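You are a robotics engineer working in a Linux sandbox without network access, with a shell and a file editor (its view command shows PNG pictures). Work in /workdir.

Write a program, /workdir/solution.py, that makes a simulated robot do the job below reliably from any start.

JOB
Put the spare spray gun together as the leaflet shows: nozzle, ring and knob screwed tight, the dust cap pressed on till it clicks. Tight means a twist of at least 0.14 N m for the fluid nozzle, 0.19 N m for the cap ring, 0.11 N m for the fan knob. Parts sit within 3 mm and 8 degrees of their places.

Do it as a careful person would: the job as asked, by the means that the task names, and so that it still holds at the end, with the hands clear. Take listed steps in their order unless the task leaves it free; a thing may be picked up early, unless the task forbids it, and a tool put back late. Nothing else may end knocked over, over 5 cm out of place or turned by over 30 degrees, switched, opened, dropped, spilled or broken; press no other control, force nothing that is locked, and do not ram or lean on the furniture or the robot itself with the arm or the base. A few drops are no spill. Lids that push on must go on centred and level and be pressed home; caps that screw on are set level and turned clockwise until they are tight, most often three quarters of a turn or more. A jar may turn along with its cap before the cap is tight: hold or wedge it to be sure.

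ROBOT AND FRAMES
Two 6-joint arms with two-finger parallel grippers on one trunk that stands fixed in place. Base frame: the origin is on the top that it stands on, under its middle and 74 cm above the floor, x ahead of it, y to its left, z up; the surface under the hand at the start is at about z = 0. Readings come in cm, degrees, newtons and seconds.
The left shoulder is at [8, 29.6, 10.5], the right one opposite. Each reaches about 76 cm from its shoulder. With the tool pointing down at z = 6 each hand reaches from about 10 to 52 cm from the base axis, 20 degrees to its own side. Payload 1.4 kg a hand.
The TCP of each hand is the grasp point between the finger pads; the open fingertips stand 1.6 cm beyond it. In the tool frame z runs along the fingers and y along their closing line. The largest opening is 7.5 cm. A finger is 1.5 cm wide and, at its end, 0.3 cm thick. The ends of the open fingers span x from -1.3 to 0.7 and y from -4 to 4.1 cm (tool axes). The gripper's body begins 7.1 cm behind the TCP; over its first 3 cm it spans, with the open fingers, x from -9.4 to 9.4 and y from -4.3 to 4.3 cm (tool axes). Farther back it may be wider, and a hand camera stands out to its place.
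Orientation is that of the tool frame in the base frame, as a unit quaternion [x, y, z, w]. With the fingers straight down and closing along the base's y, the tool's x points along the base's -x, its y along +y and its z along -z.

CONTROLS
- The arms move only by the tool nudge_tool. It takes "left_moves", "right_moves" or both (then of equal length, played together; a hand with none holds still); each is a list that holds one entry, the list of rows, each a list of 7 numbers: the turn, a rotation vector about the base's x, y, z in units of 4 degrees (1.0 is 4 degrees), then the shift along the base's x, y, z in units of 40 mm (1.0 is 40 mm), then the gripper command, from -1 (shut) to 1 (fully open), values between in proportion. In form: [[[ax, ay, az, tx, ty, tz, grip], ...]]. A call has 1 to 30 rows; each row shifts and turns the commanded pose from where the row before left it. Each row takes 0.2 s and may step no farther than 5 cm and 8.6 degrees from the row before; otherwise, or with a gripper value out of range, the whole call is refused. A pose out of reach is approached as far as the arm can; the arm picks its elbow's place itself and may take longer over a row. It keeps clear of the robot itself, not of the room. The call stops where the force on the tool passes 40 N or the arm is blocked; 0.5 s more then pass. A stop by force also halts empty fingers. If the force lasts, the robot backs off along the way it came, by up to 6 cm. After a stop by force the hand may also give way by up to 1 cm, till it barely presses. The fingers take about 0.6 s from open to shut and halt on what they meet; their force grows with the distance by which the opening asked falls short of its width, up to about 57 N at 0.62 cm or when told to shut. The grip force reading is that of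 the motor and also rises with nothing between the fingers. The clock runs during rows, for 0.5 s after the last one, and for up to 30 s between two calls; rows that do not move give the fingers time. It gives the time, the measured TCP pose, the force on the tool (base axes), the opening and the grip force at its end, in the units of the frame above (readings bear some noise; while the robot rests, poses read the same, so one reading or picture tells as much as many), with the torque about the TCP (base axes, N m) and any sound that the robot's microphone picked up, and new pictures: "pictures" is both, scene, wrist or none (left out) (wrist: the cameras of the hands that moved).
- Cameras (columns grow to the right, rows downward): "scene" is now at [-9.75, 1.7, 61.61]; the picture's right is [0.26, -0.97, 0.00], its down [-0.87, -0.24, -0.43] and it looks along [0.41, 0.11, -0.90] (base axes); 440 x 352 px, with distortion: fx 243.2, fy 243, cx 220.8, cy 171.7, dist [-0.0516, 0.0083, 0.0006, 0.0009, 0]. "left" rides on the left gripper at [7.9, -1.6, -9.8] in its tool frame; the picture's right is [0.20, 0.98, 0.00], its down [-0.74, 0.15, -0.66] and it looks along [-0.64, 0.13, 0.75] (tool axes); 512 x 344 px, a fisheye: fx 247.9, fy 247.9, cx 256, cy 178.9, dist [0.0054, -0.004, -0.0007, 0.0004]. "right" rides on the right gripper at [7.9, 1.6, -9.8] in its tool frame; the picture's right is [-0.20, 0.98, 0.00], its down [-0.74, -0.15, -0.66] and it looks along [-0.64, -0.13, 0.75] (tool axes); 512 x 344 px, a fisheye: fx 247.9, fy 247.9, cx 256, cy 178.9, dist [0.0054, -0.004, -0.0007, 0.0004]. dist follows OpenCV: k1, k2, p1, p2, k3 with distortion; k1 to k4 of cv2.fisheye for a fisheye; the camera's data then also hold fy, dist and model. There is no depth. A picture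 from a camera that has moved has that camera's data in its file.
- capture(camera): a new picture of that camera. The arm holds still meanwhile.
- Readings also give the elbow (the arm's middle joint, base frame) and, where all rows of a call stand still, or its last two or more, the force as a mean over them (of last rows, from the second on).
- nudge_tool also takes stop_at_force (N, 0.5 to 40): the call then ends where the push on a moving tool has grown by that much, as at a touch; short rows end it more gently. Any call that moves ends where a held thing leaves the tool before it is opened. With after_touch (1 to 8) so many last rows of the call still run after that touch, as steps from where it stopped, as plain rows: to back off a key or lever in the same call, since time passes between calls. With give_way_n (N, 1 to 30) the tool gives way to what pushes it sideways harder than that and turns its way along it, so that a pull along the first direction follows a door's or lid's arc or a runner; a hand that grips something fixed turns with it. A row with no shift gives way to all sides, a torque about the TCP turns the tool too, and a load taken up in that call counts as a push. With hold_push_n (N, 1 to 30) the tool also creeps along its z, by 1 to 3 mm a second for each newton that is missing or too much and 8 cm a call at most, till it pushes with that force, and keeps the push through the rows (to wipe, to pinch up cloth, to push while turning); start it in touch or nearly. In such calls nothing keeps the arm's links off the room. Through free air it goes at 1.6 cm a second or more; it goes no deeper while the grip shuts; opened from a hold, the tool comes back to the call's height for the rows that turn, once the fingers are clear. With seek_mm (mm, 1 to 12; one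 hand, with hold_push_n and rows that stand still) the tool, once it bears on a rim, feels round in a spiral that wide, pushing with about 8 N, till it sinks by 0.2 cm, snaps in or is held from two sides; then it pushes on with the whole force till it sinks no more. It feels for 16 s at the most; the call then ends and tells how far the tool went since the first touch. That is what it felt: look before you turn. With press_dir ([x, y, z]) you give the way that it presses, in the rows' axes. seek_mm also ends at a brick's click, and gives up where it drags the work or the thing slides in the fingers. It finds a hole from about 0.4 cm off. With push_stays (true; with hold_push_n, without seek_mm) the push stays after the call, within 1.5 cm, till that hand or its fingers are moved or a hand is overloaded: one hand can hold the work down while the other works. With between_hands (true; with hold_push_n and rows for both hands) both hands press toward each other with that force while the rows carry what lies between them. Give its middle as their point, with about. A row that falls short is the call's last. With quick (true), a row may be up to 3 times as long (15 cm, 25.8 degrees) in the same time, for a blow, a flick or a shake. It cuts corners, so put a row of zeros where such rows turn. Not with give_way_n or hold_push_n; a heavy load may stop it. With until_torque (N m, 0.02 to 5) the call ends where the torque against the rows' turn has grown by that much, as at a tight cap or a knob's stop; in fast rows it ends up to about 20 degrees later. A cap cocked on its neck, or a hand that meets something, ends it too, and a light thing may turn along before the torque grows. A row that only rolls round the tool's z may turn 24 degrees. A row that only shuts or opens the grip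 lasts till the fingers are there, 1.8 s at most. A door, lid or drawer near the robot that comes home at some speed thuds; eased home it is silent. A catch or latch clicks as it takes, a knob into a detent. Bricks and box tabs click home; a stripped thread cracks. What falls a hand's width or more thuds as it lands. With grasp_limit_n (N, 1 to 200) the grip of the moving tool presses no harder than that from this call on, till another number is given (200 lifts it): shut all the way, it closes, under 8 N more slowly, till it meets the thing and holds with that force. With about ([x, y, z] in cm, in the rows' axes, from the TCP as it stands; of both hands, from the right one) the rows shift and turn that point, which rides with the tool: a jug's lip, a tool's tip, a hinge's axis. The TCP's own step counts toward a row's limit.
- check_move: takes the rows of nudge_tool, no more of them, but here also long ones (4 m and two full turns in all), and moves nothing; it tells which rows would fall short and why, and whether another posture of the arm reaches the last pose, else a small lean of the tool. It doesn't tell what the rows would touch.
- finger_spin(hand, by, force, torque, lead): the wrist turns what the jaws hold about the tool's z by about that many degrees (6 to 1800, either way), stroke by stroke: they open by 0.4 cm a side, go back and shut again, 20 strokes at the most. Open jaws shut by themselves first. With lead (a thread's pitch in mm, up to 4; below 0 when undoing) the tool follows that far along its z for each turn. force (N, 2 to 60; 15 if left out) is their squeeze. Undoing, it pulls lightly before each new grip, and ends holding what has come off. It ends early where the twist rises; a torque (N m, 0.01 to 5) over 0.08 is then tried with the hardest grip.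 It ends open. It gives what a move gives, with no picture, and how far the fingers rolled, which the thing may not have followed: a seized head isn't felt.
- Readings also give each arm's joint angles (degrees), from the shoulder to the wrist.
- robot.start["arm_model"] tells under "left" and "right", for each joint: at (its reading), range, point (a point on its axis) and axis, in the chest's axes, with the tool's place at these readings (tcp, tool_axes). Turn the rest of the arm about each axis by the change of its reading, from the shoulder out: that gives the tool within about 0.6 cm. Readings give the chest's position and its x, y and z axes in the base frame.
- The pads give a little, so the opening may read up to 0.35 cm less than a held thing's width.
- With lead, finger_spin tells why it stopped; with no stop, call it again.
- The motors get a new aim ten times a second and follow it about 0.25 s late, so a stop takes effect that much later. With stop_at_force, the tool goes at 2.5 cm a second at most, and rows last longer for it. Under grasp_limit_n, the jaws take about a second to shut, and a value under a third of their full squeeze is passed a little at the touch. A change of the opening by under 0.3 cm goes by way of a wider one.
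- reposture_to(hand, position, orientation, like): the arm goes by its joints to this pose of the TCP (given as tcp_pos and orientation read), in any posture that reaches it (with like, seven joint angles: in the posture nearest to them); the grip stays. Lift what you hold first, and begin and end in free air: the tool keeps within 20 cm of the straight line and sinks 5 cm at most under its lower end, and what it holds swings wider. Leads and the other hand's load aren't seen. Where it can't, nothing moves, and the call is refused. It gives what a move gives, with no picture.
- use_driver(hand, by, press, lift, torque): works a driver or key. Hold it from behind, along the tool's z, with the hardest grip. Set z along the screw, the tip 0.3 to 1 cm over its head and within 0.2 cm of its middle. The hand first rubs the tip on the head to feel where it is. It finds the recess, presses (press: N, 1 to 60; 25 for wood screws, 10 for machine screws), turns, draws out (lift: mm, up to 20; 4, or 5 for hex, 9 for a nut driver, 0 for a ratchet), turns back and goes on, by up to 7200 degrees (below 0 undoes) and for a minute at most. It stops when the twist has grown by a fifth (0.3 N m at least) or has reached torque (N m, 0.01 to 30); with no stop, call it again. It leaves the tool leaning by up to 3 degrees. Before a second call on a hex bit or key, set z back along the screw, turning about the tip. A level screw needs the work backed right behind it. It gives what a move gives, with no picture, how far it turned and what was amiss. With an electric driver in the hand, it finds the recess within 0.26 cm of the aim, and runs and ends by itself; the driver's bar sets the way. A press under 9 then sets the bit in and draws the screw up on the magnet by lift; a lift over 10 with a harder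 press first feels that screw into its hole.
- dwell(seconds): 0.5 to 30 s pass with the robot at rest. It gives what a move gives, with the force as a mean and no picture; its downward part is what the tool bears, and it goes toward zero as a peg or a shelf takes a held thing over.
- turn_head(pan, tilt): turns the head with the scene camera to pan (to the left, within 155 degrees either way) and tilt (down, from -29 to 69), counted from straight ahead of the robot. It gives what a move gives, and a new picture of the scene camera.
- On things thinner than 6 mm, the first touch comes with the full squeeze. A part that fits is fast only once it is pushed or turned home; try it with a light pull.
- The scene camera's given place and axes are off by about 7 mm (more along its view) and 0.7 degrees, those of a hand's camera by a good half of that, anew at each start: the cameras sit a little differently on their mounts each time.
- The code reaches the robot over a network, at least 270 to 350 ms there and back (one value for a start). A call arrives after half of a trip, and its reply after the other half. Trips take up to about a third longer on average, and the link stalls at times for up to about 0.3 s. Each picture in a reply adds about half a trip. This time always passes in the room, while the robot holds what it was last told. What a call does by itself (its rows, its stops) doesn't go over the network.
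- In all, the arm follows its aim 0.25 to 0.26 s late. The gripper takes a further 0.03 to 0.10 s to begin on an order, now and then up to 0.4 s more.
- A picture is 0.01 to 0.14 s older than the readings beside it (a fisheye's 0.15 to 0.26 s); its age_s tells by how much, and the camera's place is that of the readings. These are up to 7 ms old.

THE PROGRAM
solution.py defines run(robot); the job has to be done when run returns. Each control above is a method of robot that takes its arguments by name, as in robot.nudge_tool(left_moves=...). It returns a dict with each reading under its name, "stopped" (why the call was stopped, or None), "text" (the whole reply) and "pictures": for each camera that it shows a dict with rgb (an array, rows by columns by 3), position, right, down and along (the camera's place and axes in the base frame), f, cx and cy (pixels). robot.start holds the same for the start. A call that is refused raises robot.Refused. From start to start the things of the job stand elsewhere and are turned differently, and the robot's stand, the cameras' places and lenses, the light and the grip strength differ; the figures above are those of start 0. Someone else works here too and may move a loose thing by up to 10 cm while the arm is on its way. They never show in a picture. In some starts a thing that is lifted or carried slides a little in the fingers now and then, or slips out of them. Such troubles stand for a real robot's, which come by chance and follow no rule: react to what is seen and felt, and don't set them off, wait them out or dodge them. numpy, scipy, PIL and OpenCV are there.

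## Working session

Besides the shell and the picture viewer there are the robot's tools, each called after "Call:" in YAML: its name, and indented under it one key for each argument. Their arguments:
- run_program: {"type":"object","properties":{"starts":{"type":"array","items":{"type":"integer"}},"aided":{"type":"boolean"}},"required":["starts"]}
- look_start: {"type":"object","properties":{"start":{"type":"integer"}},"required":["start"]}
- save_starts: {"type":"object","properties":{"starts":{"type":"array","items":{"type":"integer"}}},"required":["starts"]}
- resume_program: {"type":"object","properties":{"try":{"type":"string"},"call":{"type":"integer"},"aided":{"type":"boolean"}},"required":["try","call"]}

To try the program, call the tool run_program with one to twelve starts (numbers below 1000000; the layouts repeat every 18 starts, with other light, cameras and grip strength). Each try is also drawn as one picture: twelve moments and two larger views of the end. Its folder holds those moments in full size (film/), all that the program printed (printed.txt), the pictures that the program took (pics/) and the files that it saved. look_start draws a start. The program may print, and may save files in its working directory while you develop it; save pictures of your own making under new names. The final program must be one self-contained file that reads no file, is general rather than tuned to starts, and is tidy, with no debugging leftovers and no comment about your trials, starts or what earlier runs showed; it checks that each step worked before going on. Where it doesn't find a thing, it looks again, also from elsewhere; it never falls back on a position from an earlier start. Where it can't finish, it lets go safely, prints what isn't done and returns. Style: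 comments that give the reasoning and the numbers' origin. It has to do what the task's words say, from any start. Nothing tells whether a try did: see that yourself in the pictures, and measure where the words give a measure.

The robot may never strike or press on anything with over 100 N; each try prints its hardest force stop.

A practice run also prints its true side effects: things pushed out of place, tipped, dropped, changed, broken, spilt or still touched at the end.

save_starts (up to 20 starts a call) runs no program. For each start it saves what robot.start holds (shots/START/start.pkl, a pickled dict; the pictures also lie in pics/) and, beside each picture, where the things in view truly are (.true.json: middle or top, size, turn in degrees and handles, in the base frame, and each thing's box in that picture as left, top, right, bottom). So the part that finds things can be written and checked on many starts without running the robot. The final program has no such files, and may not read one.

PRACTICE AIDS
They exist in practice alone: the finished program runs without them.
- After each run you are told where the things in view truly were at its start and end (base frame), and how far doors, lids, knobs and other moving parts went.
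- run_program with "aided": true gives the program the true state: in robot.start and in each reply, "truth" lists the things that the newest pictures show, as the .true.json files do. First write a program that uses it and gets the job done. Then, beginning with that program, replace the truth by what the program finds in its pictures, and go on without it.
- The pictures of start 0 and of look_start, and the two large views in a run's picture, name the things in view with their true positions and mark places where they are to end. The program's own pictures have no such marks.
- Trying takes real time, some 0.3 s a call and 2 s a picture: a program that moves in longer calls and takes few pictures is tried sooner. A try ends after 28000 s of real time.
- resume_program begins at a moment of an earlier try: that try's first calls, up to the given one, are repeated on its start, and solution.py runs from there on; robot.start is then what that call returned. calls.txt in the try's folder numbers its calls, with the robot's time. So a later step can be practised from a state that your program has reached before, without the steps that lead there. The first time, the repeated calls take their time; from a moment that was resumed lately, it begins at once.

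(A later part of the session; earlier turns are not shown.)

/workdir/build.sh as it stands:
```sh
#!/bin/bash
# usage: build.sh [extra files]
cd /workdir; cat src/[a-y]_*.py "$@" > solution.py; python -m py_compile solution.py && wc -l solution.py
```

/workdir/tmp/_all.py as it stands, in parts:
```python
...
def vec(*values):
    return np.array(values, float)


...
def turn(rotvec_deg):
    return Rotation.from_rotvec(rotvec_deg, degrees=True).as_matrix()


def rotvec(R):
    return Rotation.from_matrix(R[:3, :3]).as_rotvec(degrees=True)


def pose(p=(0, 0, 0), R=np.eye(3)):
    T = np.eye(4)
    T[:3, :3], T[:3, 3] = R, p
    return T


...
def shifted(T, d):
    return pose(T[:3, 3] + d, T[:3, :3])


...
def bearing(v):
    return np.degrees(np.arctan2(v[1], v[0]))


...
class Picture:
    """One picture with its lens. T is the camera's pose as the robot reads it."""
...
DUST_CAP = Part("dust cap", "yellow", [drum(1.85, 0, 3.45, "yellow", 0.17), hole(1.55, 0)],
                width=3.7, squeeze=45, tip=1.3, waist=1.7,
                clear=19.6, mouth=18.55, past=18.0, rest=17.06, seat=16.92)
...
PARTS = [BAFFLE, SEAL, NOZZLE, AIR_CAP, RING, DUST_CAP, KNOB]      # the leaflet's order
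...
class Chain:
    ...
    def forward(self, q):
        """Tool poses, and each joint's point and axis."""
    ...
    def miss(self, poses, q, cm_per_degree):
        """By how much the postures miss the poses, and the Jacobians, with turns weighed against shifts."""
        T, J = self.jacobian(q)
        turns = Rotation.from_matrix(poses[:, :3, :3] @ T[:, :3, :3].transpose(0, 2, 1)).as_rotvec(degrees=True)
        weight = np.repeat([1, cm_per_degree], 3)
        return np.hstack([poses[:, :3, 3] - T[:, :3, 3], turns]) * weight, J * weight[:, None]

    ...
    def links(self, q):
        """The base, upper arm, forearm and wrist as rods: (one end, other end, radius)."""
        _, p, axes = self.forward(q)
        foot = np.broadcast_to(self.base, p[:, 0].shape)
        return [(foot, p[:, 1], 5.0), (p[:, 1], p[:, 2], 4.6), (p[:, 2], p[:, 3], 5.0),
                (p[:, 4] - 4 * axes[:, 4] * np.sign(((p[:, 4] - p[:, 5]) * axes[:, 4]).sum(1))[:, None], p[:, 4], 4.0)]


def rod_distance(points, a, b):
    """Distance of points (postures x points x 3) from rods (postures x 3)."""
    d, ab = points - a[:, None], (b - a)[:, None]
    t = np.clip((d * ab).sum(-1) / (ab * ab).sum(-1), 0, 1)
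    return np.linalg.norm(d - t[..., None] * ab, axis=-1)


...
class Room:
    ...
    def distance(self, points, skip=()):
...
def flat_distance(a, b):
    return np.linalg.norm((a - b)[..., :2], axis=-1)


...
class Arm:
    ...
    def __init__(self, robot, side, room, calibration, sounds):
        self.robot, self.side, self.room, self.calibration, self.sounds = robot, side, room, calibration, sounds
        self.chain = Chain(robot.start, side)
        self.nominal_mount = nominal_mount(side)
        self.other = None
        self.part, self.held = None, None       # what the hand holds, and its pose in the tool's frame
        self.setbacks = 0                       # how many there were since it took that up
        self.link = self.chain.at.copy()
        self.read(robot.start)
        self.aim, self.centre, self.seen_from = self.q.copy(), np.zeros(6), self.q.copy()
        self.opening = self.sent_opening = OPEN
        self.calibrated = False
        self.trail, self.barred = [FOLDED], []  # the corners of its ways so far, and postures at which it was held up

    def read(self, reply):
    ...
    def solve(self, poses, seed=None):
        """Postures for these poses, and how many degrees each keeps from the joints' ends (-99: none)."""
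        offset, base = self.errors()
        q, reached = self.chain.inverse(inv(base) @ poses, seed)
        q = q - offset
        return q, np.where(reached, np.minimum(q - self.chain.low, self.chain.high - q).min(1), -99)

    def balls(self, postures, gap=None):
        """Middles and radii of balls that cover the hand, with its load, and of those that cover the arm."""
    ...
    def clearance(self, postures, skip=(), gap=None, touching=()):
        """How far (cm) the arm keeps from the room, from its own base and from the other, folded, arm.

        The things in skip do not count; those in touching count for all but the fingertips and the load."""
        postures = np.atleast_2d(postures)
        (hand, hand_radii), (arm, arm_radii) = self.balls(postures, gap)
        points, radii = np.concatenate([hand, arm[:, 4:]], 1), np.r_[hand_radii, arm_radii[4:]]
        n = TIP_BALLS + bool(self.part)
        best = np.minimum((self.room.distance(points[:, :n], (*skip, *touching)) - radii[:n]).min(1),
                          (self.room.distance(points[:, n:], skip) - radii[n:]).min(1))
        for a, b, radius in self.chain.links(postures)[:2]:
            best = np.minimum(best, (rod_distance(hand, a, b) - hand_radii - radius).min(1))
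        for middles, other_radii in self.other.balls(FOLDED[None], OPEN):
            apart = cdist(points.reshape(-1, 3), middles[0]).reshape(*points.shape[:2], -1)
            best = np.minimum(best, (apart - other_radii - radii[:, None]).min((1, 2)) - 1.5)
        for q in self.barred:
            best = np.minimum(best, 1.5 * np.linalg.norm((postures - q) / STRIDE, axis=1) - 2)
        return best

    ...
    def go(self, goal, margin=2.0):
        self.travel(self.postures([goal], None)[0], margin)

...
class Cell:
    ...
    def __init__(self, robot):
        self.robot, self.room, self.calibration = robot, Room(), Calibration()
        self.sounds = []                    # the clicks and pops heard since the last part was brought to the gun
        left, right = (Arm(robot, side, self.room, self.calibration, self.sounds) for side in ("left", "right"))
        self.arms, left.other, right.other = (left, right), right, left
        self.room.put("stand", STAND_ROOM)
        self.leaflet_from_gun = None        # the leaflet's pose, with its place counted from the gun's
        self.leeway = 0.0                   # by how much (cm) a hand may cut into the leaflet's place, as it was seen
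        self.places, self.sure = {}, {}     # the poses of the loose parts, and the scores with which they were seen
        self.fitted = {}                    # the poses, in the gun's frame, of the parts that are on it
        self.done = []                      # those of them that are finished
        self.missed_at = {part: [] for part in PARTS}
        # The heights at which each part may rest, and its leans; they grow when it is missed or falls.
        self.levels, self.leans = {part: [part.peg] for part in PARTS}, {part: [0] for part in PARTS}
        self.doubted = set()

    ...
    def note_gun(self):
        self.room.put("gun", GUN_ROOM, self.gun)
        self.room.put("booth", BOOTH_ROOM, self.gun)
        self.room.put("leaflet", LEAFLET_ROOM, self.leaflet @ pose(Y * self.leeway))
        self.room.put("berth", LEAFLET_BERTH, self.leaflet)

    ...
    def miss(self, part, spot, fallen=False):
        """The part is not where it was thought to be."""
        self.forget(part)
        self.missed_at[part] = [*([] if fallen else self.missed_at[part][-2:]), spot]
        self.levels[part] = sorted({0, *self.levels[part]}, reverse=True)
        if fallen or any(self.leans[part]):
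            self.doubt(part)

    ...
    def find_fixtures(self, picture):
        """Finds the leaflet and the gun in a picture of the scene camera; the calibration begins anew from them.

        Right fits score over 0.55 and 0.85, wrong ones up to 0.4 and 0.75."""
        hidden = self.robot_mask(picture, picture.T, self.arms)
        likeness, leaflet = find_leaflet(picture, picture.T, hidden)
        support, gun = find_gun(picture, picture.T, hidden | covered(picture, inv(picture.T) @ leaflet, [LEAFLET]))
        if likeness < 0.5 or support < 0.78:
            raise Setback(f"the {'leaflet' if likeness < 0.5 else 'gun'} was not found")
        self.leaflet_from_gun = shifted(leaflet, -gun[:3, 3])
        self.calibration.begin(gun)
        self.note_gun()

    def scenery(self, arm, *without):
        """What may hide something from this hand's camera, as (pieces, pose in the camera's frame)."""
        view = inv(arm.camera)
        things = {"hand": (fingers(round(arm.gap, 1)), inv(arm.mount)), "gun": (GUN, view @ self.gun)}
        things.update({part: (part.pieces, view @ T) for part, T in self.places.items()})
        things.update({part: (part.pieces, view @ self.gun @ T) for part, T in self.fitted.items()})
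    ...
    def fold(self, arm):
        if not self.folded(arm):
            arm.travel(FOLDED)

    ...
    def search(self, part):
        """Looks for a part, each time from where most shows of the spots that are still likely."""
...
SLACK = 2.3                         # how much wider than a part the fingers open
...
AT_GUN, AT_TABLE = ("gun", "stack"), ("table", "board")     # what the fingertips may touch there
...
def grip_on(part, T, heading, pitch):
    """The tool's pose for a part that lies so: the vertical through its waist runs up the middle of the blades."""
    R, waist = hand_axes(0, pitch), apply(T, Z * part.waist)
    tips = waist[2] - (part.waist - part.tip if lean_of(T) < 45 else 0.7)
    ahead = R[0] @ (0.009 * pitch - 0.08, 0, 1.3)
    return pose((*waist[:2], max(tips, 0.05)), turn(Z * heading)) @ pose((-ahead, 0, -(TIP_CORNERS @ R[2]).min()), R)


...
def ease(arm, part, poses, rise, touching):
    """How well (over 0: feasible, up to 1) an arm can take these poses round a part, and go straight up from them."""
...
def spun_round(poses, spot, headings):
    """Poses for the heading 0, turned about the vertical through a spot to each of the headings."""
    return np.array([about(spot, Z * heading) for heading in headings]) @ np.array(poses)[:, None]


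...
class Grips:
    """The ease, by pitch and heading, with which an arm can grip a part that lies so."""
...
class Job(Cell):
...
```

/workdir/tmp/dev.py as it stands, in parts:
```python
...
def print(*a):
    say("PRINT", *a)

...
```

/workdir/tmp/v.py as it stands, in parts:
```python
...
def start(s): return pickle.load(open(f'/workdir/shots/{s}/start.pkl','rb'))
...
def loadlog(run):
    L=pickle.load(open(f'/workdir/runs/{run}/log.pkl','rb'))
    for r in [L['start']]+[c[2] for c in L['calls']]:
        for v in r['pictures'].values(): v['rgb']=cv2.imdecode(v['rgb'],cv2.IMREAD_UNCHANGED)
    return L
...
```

```bash
cd /workdir; tail -5 runs/047_start155/calls.txt; grep -n "def hand_balls" -B6 -A22 src/c_shapes.py; cat > tmp/t_base.py <<'E'
from v import *
from multiprocessing import Pool
L=loadlog('052_start169')
class R: start=L['start']
j=Job(R); j.find_fixtures(Picture(R.start['pictures']['scene']))
def cell(a):
    part,x,y=PARTS[a[0]],a[1],a[2]
    T=pose((x,y,0)); s=''
    for arm in j.arms:
        g=Grips(arm,part,T,4,AT_TABLE); v=g.ease.max()
        s+=(arm.side[0].upper() if v>0.01 else arm.side[0] if v>0 else '.')
    return s
if __name__=='__main__':
  print(j.arms[1].chain.base)
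  ys=range(-42,-16,2)
  with Pool(2) as P:
    for k in (5,6):
        print(PARTS[k].name); print('    ',' '.join(f'{y:3d}' for y in ys))
        for x in (12,13.5,15,16.5,18,19.5):
            print(f'{x:4.1f}',' '.join(s.rjust(3) for s in P.map(cell,[(k,x,y) for y in ys])),flush=True)
E
cd tmp; OMP_NUM_THREADS=1 OPENBLAS_NUM_THREADS=1 timeout 400 python t_base.py
```

```text
329 738.5 s nudge_tool
330 740.6 s nudge_tool
331 740.9 s capture
332 744.6 s nudge_tool
333 748.5 s nudge_tool
25-    return pieces + [block((-9.4, 1), (-7, 7), (-10, -3.8), "finger", traced=False)]
26-
27-
28-TIP_BALLS = 12
29-
30-
31:def hand_balls(gap, camera):
32-    """Balls (x, y, z, radius) that cover the blades, tips first, the slides, the motor and the camera on its rod."""
33-    blade = [(0.2, 0.1, 1.3, 0.3), (-0.5, 0.1, 1.2, 0.3), (0.2, 0.2, 0, 0.45), (-1.3, 0.2, 0, 0.45),
34-             (0.1, 0.4, -1.5, 0.6), (-2.3, 0.3, -1.5, 0.6), (0, 0.8, -3, 0.8), (-3.3, 0.6, -3, 0.8),
35-             (-0.2, 1.2, -5, 1.2), (-2.6, 1.2, -5, 1.2), (-5, 1, -5, 1.2),
36-             (-0.4, 1.2, -7, 1.4), (-3, 1.2, -7, 1.4), (-5.8, 1.2, -7, 1.4), (-8.6, 0.8, -7, 1.3)]
37-    balls = [(x, side * (gap / 2 + y), z, r) for x, y, z, r in blade for side in (1, -1)]
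38-    balls += [(x, y, -8.6, 1.9) for x in (-8, -5.5, -3, -0.6) for y in (-2.7, 0, 2.7)]
39-    balls += [(-4.4, 0, z, 3.3) for z in (-12, -15, -18)] + [(-8.4, 0, -11, 1.8)]
40-    balls += [(x, camera[1], -11.5, 0.9) for x in (1, 3, 5, 7)]
41-    return np.array(balls + [(*(camera + (1.0, 0, -1.1)), 2.3)])
42-
43-
44-# ---------------------------------------------------------------- the gun and the leaflet
45-
46-# The gun's frame: z up its axis from the table, x away from the labels, the FAN arm along -y.
47-# All sizes were measured by fitting these shapes to hand-camera pictures from many sides.
48-HEAD_TOP, POST_TOP, NEEDLE_TOP = 15.2, 17.2, 18.3
49-STUD, ARM_TOP, STUD_TOP = vec(0, -6.62, 0), 12.0, 13.2
50-
51-
52-def label(x, ys, zs):
53-    return Mark([(x, ys[0], zs[0]), (x, ys[1], zs[0]), (x, ys[1], zs[1]), (x, ys[0], zs[1])], -X, "label")
[  6. -30.   0.]
dust cap
     -42 -40 -38 -36 -34 -32 -30 -28 -26 -24 -22 -20 -18
12.0  .R  .R  ..  ..  ..  ..  ..  ..  ..  ..  .R  LR  LR
13.5  .R  .R  .r  ..  ..  ..  ..  ..  L.  LR  LR  LR  LR
15.0  .R  .R  .R  .R  .R  .r  .r  .r  LR  LR  LR  LR  LR
16.5  .R  .R  .R  .R  .R  .R  .R  .R  LR  LR  LR  LR  LR
18.0  .R  .R  .R  .R  .R  .R  .R  LR  LR  LR  LR  LR  LR
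19.5  .R  .R  .R  .R  .R  .R  LR  LR  LR  LR  LR  LR  LR
fan knob
     -42 -40 -38 -36 -34 -32 -30 -28 -26 -24 -22 -20 -18
12.0  .R  .R  ..  ..  ..  ..  ..  ..  ..  ..  .R  LR  LR
13.5  .R  .R  .R  ..  ..  ..  ..  ..  l.  LR  LR  LR  LR
15.0  .R  .R  .R  .R  .R  .r  .r  .r  LR  LR  LR  LR  LR
16.5  .R  .R  .R  .R  .R  .R  .R  .R  LR  LR  LR  LR  LR
18.0  .R  .R  .R  .R  .R  .R  .R  lR  LR  LR  LR  LR  LR
19.5  .R  .R  .R  .R  .R  .R  lR  LR  LR  LR  LR  LR  LR
```

```bash
cd /workdir/tmp; cat > t_base2.py <<'E'
from v import *
L=loadlog('052_start169')
class R: start=L['start']
j=Job(R); j.find_fixtures(Picture(R.start['pictures']['scene']))
arm=j.arms[1]; part=DUST_CAP
print(arm.chain.low,arm.chain.high)
for x in (15,13.7,12.5):
    T=pose((x,-30.3,0)); out=[]
    for pitch in range(-70,56,5):
        hs=np.arange(-180,180,5)
        P=spun_round([grip_on(part,T,0,pitch)],T[:3,3],hs)[0]
        c=np.full((len(hs),4),99.)
        for lift in (0,4):
            q,room=arm.solve(pose(lift*Z)@P)
            (hand,hr),_=arm.balls(q,part.width+SLACK)
            own=[(rod_distance(hand,a,b)-hr-r).min(1) for a,b,r in arm.chain.links(q)[:2]]
            rm=np.minimum((j.room.distance(hand[:,:12],['table','berth'])-hr[:12]).min(1),(j.room.distance(hand[:,12:],['berth'])-hr[12:]).min(1))
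            c=np.minimum(c,np.c_[room,own[0],own[1],rm])
            if lift==0: q0=q
        for i,h in enumerate(hs):
            if c[i,0]>0: out.append((c[i,1:].min(),pitch,h,c[i],q0[i]))
    out.sort(key=lambda o:-o[0]); print('x',x)
    for o in out[:8]: print('  ',o[1:3],o[3],o[4].round(0))
E
python t_base2.py
```

```text
[-148.  -88.    2.  -88.   20. -118.] [173. 118. 175.  88. 160. 118.]
x 15
   (-40, np.int64(-40)) [6.42 0.49 0.45 1.46] [-26.  15. 133.  72.  81.  11.]
   (-45, np.int64(-40)) [4.98 0.49 0.61 0.44] [-26.  20. 130.  73.  80.  10.]
   (-45, np.int64(-35)) [4.63 0.72 0.38 0.44] [-23.  21. 130.  74.  81.   9.]
   (-25, np.int64(-45)) [10.56  0.32  0.5   2.18] [-26.  -3. 140.  67.  82.  17.]
   (-20, np.int64(-45)) [11.7   0.32  0.51  2.2 ] [-25.  -8. 142.  65.  83.  19.]
   (-35, np.int64(-40)) [7.81 0.5  0.31 2.33] [-25.   9. 135.  70.  81.  12.]
   (-30, np.int64(-45)) [9.34 0.3  0.53 2.17] [-27.   3. 138.  68.  81.  16.]
   (-35, np.int64(-45)) [8.07 0.29 0.6  2.16] [-28.   9. 136.  70.  80.  14.]
x 13.7
   (-45, np.int64(-35)) [ 5.2  -0.46 -0.49  0.44] [-24.  19. 133.  73.  82.   8.]
   (-50, np.int64(-35)) [ 3.93 -0.45 -0.37 -0.59] [-25.  24. 131.  75.  82.   7.]
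   (-50, np.int64(-30)) [ 3.64 -0.18 -0.54 -0.59] [-21.  25. 130.  75.  83.   6.]
   (-45, np.int64(-30)) [ 4.96 -0.19 -0.67  0.44] [-21.  19. 132.  73.  84.   7.]
   (-50, np.int64(-40)) [ 4.25 -0.69 -0.2  -0.59] [-28.  24. 131.  74.  81.   8.]
   (-35, np.int64(-40)) [ 7.79 -0.69 -0.64  1.03] [-27.   7. 137.  70.  82.  11.]
   (-40, np.int64(-40)) [ 6.66 -0.7  -0.48  1.03] [-27.  13. 135.  71.  82.  10.]
   (-45, np.int64(-40)) [ 5.48 -0.7  -0.31  0.44] [-28.  18. 133.  73.  81.   9.]
x 12.5
   (-50, np.int64(-30)) [ 4.38 -1.21 -1.27 -0.59] [-22.  23. 133.  74.  84.   5.]
   (-50, np.int64(-25)) [ 4.19 -0.92 -1.43 -0.59] [-19.  23. 132.  74.  85.   4.]
   (-50, np.int64(-35)) [ 4.61 -1.49 -1.12 -0.59] [-26.  23. 133.  74.  83.   6.]
   (-45, np.int64(-35)) [ 5.65 -1.5  -1.34  0.03] [-26.  17. 135.  72.  83.   7.]
   (-45, np.int64(-30)) [ 5.46 -1.22 -1.52  0.23] [-22.  18. 135.  72.  84.   6.]
   (-40, np.int64(-35)) [ 6.63 -1.49 -1.57  0.02] [-25.  11. 137.  71.  84.   8.]
   (-50, np.int64(-20)) [ 4.04 -0.62 -1.58 -0.59] [-15.  24. 132.  74.  86.   3.]
   (-55, np.int64(-35)) [ 3.51 -1.47 -1.04 -1.6 ] [-26.  28. 131.  75.  83.   5.]
```

```bash
cd /workdir; cat > tmp/p_base.py <<'E'

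def run(robot):
    np.set_printoptions(precision=1, suppress=True, linewidth=200)
    j = Job(robot); arm = j.arms[1]; part = DUST_CAP
    first = True
    for x, y in ((15, -30.3), (13.7, -30.3), (12.5, -30.3), (12.5, -34), (12.5, -26)):
        T = pose((x, y, 0)); out = bearing(T[:3, 3] - arm.chain.base); print("at", x, y)
        for pitch in (-45, -35, -25, -10, 5):
            line = ""
            for swing in (-80, -65, -50, -35, -20, 0, 20, 35, 50, 65, 80):
                G = grip_on(part, T, out + swing, pitch)
                q, room = arm.solve(G)
                if room[0] < 1: line += "    .   "; continue
                (hand, hr), _ = arm.balls(q, 6.0)
                own = min((rod_distance(hand, a, b) - hr - r).min() for a, b, r in arm.chain.links(q)[:2])
                if own < -3: line += "    x   "; continue
                far = shifted(G, turn(Z * out) @ X * 12 + 6 * Z)
                P = [arm.tool, far, shifted(G, 6 * Z + turn(Z * out) @ X * 3), shifted(G, 2 * Z), G]
                rows = [[*(rotvec(b[:3, :3] @ a[:3, :3].T) / 4).tolist(), *((b - a)[:3, 3] / 4).tolist(), 0.6] for a, b in zip(P, P[1:])]
                r = robot.check_move(right_moves=[rows])
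                t = r["text"]
                if first or ("body" not in t and "short" in t and swing == 35): print(t[:500]); first = False
                line += f" {own:5.1f}" + ("OK" if "short" not in t else "--" if "row 4" in t else "ok")
            print(f"{pitch:4d}", line)
E
./build.sh tmp/p_base.py
```

```text
2502 solution.py
```

Call:
run_program:
  starts: [0]
  aided: true

```text
start 0: the program ran to its end; ended at 60 s after 173 calls; force stops 0; side effects: none; picture: runs/053_start0/film.png
truly, at the start (base frame, cm): air baffle middle [27.6, 42.6, 2.2], turned -83.0 degrees; nozzle seal middle [28.4, 36.5, 2.0], turned -83.0 degrees; air cap middle [13.0, 15.7, 1.8], turned -116.0 degrees; fluid nozzle middle [39.0, 17.0, 1.1], turned -32.0 degrees; cap ring middle [38.8, -16.4, 1.4], turned 117.0 degrees; dust cap middle [34.2, 3.5, 1.7], turned 67.0 degrees; fan knob middle [25.4, 5.2, 1.1], turned -107.0 degrees; leaflet middle [58.6, 31.2, 13.3], turned -83.0 degrees; peg board middle [28.0, 39.6, 1.2], turned -83.0 degrees; sealed lacquer tin middle [70.5, -34.0, 3.9], turned -130.0 degrees
truly, at the end (base frame, cm): air baffle middle [27.6, 42.6, 2.2], turned -83.0 degrees; nozzle seal middle [28.4, 36.5, 2.0], turned -83.0 degrees; air cap middle [13.0, 15.7, 1.8], turned -116.0 degrees; fluid nozzle middle [39.0, 17.0, 1.1], turned -32.0 degrees; cap ring middle [38.8, -16.4, 1.4], turned 117.0 degrees; dust cap middle [34.2, 3.5, 1.7], turned 67.0 degrees; fan knob middle [25.4, 5.2, 1.1], turned -107.0 degrees; leaflet middle [58.6, 31.2, 13.3], turned -83.0 degrees; peg board middle [28.0, 39.6, 1.2], turned -83.0 degrees; sealed lacquer tin middle [70.5, -34.0, 3.9], turned -130.0 degrees
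42.0 degrees; no clear posture reaches the last pose from here; it does with the tool turned by [-12.0, 5.0, 8.0] degrees about the base axes)
 -45   -1.2ok  -0.9ok  -0.5ok  -0.4ok  -1.0ok  -1.7ok  -2.2ok  -2.5ok  -2.5ok  -2.5ok  -2.3ok
 -35   -1.7ok  -0.9ok  -0.5ok  -0.8ok  -1.6ok  -2.6ok    x       x     -2.9ok  -2.4ok  -1.7ok
 -25   -2.5ok  -1.3ok  -0.4ok  -1.0OK  -2.3--    x       x       x       x     -1.9ok  -2.5ok
 -10     x     -2.7ok  -1.5ok  -0.9ok  -2.7ok    x       x       x     -2.2ok  -2.7ok    x   
   5     x       x       x     -2.5ok  -2.0ok    x       x     -2.6ok    x       x       x   
at 12.5 -30.3
 -45   -2.3ok  -2.1ok  -1.6ok  -1.3ok  -1.8ok  -2.5ok    x       x       x       x       x   
 -35   -2.7ok  -2.1ok  -1.6ok  -1.6ok  -2.4ok    x       x       x       x       x     -2.7ok
 -25     x     -2.2ok  -1.6ok  -1.8ok  -3.0ok    x       x       x       x     -2.7ok    x   
 -10     x       x     -2.3ok  -1.4ok    x       x       x       x     -2.7ok    x       x   
   5     x       x       x       x     -2.8ok    x       x       x       x       x       x   
at 12.5 -34
right hand would fall short: row 1, 2, 3, 4 (row 1: joint 4 at its end (1 is at the shoulder); short by 15.4 cm and 34.0 degrees; no clear posture reaches the last pose from here; it does with the tool turned by [-1.0, 15.0, 0.0] degrees about the base axes)
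 -45   -1.3ok  -1.0ok  -0.6ok  -0.5ok  -1.0ok  -1.7ok  -2.3ok  -2.5ok  -2.6ok  -2.5ok  -2.3ok
 -35   -1.8ok  -1.0ok  -0.5ok  -0.8ok  -1.7ok  -2.7ok    x       x     -3.0ok  -2.4ok  -1.8ok
 -25   -2.5ok  -1.3ok  -0.5ok  -1.1ok  -2.3ok    x       x       x       x     -1.9ok  -2.5ok
 -10     x     -2.7ok  -1.5ok  -0.9ok  -2.7ok    x       x       x     -2.2ok  -2.7ok    x   
   5     x       x       x     -2.5ok  -2.0ok    x       x     -2.6ok    x       x       x   
at 12.5 -26
right hand would fall short: row 1, 2, 3, 4 (row 1: joint 4 at its end (1 is at the shoulder); short by 12.9 cm and 51.0 degrees; no clear posture reaches the last pose from here)
 -45   -1.3ok  -1.0ok  -0.6ok  -0.5ok  -1.0ok  -1.7ok  -2.3ok  -2.5ok  -2.6ok  -2.5ok  -2.3ok
 -35   -1.8ok  -1.0ok  -0.6OK  -0.8ok  -1.7ok  -2.7ok    x       x       x     -2.4ok  -1.8ok
 -25   -2.5ok  -1.3ok  -0.5ok  -1.1OK  -2.3--    x       x       x       x     -1.9ok  -2.5ok
 -10     x     -2.7ok  -1.5ok  -0.9OK  -2.7ok    x       x       x     -2.2ok  -2.7ok    x   
   5     x       x       x     -2.5ok  -2.0ok    x       x     -2.6ok    x       x       x
```

```bash
cd /workdir; cat > tmp/p_base.py <<'E'

def run(robot):
    np.set_printoptions(precision=1, suppress=True, linewidth=200)
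    j = Job(robot); arm = j.arms[1]; part = DUST_CAP
    j.find_fixtures(Picture(robot.start["pictures"]["scene"])); j.fold(j.arms[0])
    arm.opening = 6.0
    for sign in (-1, 1):
      arm.go(shifted(grip_on(part, pose((20, -30, 0)), 40 * sign, -35), 6 * Z))
      for x, y in ((13.7, -30.3), (12.4, -30.3), (12.4, -34), (12.4, -26)):
        T = pose((x, y, 0)); out = bearing(T[:3, 3] - arm.chain.base); print("at", x, y)
        for pitch in (-45, -35, -25, -10):
            line = ""
            for swing in sign * vec(20, 35, 50, 65):
                G = grip_on(part, T, out + swing, pitch)
                G1 = grip_on(part, shifted(T, turn(Z * out) @ X * 4), out + swing, pitch)
                q, room = arm.solve(np.array([shifted(G1, 3 * Z), G1, G]))
                if room.min() < 1: line += "       .      "; continue
                Q = np.vstack([np.linspace(arm.q, q[0], 9), q[1], np.linspace(q[1], q[2], 17)[1:]])
                (hand, hr), _ = arm.balls(Q, 6.0)
                own = np.array([(rod_distance(hand, a, b) - hr - r).min(1) for a, b, r in arm.chain.links(Q)[:2]]).T
                P = arm.chain.forward(Q)[0]
                rows = [[*(rotvec(b[:3, :3] @ a[:3, :3].T) / 4).tolist(), *((b - a)[:3, 3] / 4).tolist(), 0.6] for a, b in zip(P, P[1:])]
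                t = robot.check_move(right_moves=[rows])["text"]
                m = re.search(r"short: row (\d+).*?\(row \d+: ([^;]*)", t)
                k = int(m.group(1)) - 1 if m else -1
                line += f" {'OK' if not m else m.group(2)[-2:]}{own[k, 0]:5.1f}{own[k, 1]:5.1f}|"
            print(f"{pitch:4d}", line)
    print(t[:300])
E
./build.sh tmp/p_base.py
```

```text
2506 solution.py
```

Call:
run_program:
  starts: [0]
  aided: true

```text
start 0: the program ran to its end; ended at 60 s after 131 calls; force stops 0; side effects: none; picture: runs/054_start0/film.png
truly, at the start (base frame, cm): air baffle middle [27.6, 42.6, 2.2], turned -83.0 degrees; nozzle seal middle [28.4, 36.5, 2.0], turned -83.0 degrees; air cap middle [13.0, 15.7, 1.8], turned -116.0 degrees; fluid nozzle middle [39.0, 17.0, 1.1], turned -32.0 degrees; cap ring middle [38.8, -16.4, 1.4], turned 117.0 degrees; dust cap middle [34.2, 3.5, 1.7], turned 67.0 degrees; fan knob middle [25.4, 5.2, 1.1], turned -107.0 degrees; leaflet middle [58.6, 31.2, 13.3], turned -83.0 degrees; peg board middle [28.0, 39.6, 1.2], turned -83.0 degrees; sealed lacquer tin middle [70.5, -34.0, 3.9], turned -130.0 degrees
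truly, at the end (base frame, cm): air baffle middle [27.6, 42.6, 2.2], turned -83.0 degrees; nozzle seal middle [28.4, 36.5, 2.0], turned -83.0 degrees; air cap middle [13.0, 15.7, 1.8], turned -116.0 degrees; fluid nozzle middle [39.0, 17.0, 1.1], turned -32.0 degrees; cap ring middle [38.8, -16.4, 1.4], turned 117.0 degrees; dust cap middle [34.2, 3.5, 1.7], turned 67.0 degrees; fan knob middle [25.4, 5.2, 1.1], turned -107.0 degrees; peg board middle [28.0, 39.6, 1.2], turned -83.0 degrees; leaflet middle [58.6, 31.2, 13.3], turned -83.0 degrees
at 13.7 -30.3
 -45  OK  1.0 -1.0| OK  0.2 -0.4| OK -0.5  0.1| OK -0.9  0.6|
 -35  OK  1.0 -1.6| OK  0.2 -0.8| OK -0.5  0.0| OK -0.9  0.6|
 -25  dy  0.4 -2.1| OK  0.2 -1.0| OK -0.4  0.2| dy -0.7  0.1|
 -10  dy -0.6 -1.8| OK -0.3 -0.9| dy -0.9 -0.5| dy -0.1  0.3|
at 12.4 -30.3
 -45  OK -0.2 -1.8| OK -1.0 -1.3| dy -1.5 -0.7| dy -1.4  0.1|
 -35  dy  0.5 -2.0| OK -1.0 -1.7| OK -1.7 -0.9| dy -1.4  0.3|
 -25  dy  0.1 -2.6| OK -0.9 -1.8| dy -1.0 -0.3| dy -0.5  0.3|
 -10  dy -0.8 -2.0| dy -0.7 -1.2| dy -0.1  0.3| dy  0.2  0.6|
at 12.4 -34
 -45  dy  1.1 -0.9| dy  1.4  0.5| dy  0.8  1.1| dy  1.9  2.7|
 -35  dy  1.1 -1.6| dy  1.4  0.1| dy  0.8  1.0| dy  1.8  2.6|
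 -25  dy  0.3 -2.2| dy  1.5 -0.2| dy  0.8  1.1| dy  1.1  1.7|
 -10  dy -0.9 -2.2| dy  0.5 -0.3| dy -0.4  0.0| dy -0.2  0.2|
at 12.4 -26
 -45  OK  0.8 -1.1| OK  0.0 -0.5| OK -0.6 -0.0| OK -1.1  0.4|
 -35  OK  0.8 -1.7| OK  0.0 -0.9| OK -0.6 -0.1| OK -1.1  0.5|
 -25  dy  0.6 -1.9| OK  0.1 -1.1| OK -0.6  0.0| dy -0.8 -0.0|
 -10  dy -0.7 -1.9| OK -0.4 -1.0| dy -1.0 -0.6| dy -0.5 -0.1|
at 13.7 -30.3
 -45  OK  1.0 -2.2| dy  0.4 -2.3| dy  0.2 -2.0| dy -0.2 -1.9|
 -35  dy  1.2 -2.7| dy  0.9 -2.7| dy  1.7 -1.2| dy -0.2 -1.8|
 -25  dy  0.8 -2.1| dy  0.9 -1.7| dy  1.3 -0.8| dy -0.7 -1.4|
 -10  dy  1.0 -2.3| dy  1.6 -1.1| dy  0.2 -0.7| dy -0.1  0.3|
at 12.4 -30.3
 -45  dy  0.5 -2.6| dy -0.3 -2.8| dy  0.4 -1.8| dy  0.0 -1.7|
 -35  dy  1.3 -2.5| dy  1.6 -2.0| dy  1.1 -1.6| dy  0.7 -1.0|
 -25  dy  3.0 -1.9| dy  2.2 -1.5| dy  1.6 -0.6| dy  0.1 -0.7|
 -10  dy  1.7 -2.5| dy  2.1 -1.5| dy  0.5 -0.2| dy  0.2  0.6|
at 12.4 -34
 -45  OK  0.8 -2.3| dy  0.3 -2.4| dy -0.4 -2.5| dy  0.4 -1.4|
 -35  dy  1.6 -2.2| dy  1.4 -2.2| dy  0.8 -1.9| dy  0.4 -1.3|
 -25  dy  0.7 -2.2| dy  0.8 -1.8| dy  1.2 -0.9| dy -0.2 -0.9|
 -10  dy  1.9 -1.8| dy  1.6 -1.2| dy  0.2 -0.8| dy -0.2  0.2|
at 12.4 -26
 -45  dy  1.5 -1.8| dy  0.7 -2.0| dy  1.5 -1.0| dy  1.6 -0.5|
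 -35  dy  1.1 -2.8| dy  0.7 -2.8| dy  2.0 -0.9| dy  1.6 -0.3|
 -25  dy  0.2 -2.8| dy  0.6 -2.0| dy  1.1 -1.1| dy  0.9  0.0|
 -10  dy  1.9 -1.8| dy  2.5 -0.8| dy  0.1 -0.9| dy -0.5 -0.1|
right hand would fall short: row 15, 17, 23 (row 15: the arm would meet the robot's body; short by 0.3 cm and 0.0 degrees; no clear posture reaches the last pose from here)
```

```bash
cd /workdir; cat runs/054_start0/printed.txt
```

```text
at 13.7 -30.3
 -45  OK  1.0 -1.0| OK  0.2 -0.4| OK -0.5  0.1| OK -0.9  0.6|
 -35  OK  1.0 -1.6| OK  0.2 -0.8| OK -0.5  0.0| OK -0.9  0.6|
 -25  dy  0.4 -2.1| OK  0.2 -1.0| OK -0.4  0.2| dy -0.7  0.1|
 -10  dy -0.6 -1.8| OK -0.3 -0.9| dy -0.9 -0.5| dy -0.1  0.3|
at 12.4 -30.3
 -45  OK -0.2 -1.8| OK -1.0 -1.3| dy -1.5 -0.7| dy -1.4  0.1|
 -35  dy  0.5 -2.0| OK -1.0 -1.7| OK -1.7 -0.9| dy -1.4  0.3|
 -25  dy  0.1 -2.6| OK -0.9 -1.8| dy -1.0 -0.3| dy -0.5  0.3|
 -10  dy -0.8 -2.0| dy -0.7 -1.2| dy -0.1  0.3| dy  0.2  0.6|
at 12.4 -34
 -45  dy  1.1 -0.9| dy  1.4  0.5| dy  0.8  1.1| dy  1.9  2.7|
 -35  dy  1.1 -1.6| dy  1.4  0.1| dy  0.8  1.0| dy  1.8  2.6|
 -25  dy  0.3 -2.2| dy  1.5 -0.2| dy  0.8  1.1| dy  1.1  1.7|
 -10  dy -0.9 -2.2| dy  0.5 -0.3| dy -0.4  0.0| dy -0.2  0.2|
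at 12.4 -26
 -45  OK  0.8 -1.1| OK  0.0 -0.5| OK -0.6 -0.0| OK -1.1  0.4|
 -35  OK  0.8 -1.7| OK  0.0 -0.9| OK -0.6 -0.1| OK -1.1  0.5|
 -25  dy  0.6 -1.9| OK  0.1 -1.1| OK -0.6  0.0| dy -0.8 -0.0|
 -10  dy -0.7 -1.9| OK -0.4 -1.0| dy -1.0 -0.6| dy -0.5 -0.1|
at 13.7 -30.3
 -45  OK  1.0 -2.2| dy  0.4 -2.3| dy  0.2 -2.0| dy -0.2 -1.9|
 -35  dy  1.2 -2.7| dy  0.9 -2.7| dy  1.7 -1.2| dy -0.2 -1.8|
 -25  dy  0.8 -2.1| dy  0.9 -1.7| dy  1.3 -0.8| dy -0.7 -1.4|
 -10  dy  1.0 -2.3| dy  1.6 -1.1| dy  0.2 -0.7| dy -0.1  0.3|
at 12.4 -30.3
 -45  dy  0.5 -2.6| dy -0.3 -2.8| dy  0.4 -1.8| dy  0.0 -1.7|
 -35  dy  1.3 -2.5| dy  1.6 -2.0| dy  1.1 -1.6| dy  0.7 -1.0|
 -25  dy  3.0 -1.9| dy  2.2 -1.5| dy  1.6 -0.6| dy  0.1 -0.7|
 -10  dy  1.7 -2.5| dy  2.1 -1.5| dy  0.5 -0.2| dy  0.2  0.6|
at 12.4 -34
 -45  OK  0.8 -2.3| dy  0.3 -2.4| dy -0.4 -2.5| dy  0.4 -1.4|
 -35  dy  1.6 -2.2| dy  1.4 -2.2| dy  0.8 -1.9| dy  0.4 -1.3|
 -25  dy  0.7 -2.2| dy  0.8 -1.8| dy  1.2 -0.9| dy -0.2 -0.9|
 -10  dy  1.9 -1.8| dy  1.6 -1.2| dy  0.2 -0.8| dy -0.2  0.2|
at 12.4 -26
 -45  dy  1.5 -1.8| dy  0.7 -2.0| dy  1.5 -1.0| dy  1.6 -0.5|
 -35  dy  1.1 -2.8| dy  0.7 -2.8| dy  2.0 -0.9| dy  1.6 -0.3|
 -25  dy  0.2 -2.8| dy  0.6 -2.0| dy  1.1 -1.1| dy  0.9  0.0|
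 -10  dy  1.9 -1.8| dy  2.5 -0.8| dy  0.1 -0.9| dy -0.5 -0.1|
right hand would fall short: row 15, 17, 23 (row 15: the arm would meet the robot's body; short by 0.3 cm and 0.0 degrees; no clear posture reaches the last pose from here)
```

```bash
cd /workdir; cat > tmp/e1.py <<'E'
import sys; sys.path.insert(0,'/workdir/tmp'); from ed import *
sub('h_','''        self.calibrated = False
''','''        self.calibrated = False
        self.leeway = 0.0                       # by how much (cm) the hand may cut into the rods of its own arm
''')
sub('h_','''(rod_distance(hand, a, b) - hand_radii - radius).min(1))''','''(rod_distance(hand, a, b) - hand_radii - radius).min(1) + self.leeway)''')
sub('k_','''                self.note_gun()
            self.miss(part, spot)
''','''                self.note_gun()
            for arm in self.arms:
                if flat_distance(spot, arm.chain.base) < 12:
                    # The robot keeps clear of itself anyway, and check_move shows that its rods are 2 cm too thick.
                    arm.leeway = min(arm.leeway + 0.7, 2.1)
            self.miss(part, spot)
''')
sub('k_','''        self.leeway = 0.0

''','''        self.leeway = self.arms[0].leeway = self.arms[1].leeway = 0.0

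''')
E
python tmp/e1.py; ./build.sh tmp/dev.py
```

```text
2603 solution.py
```

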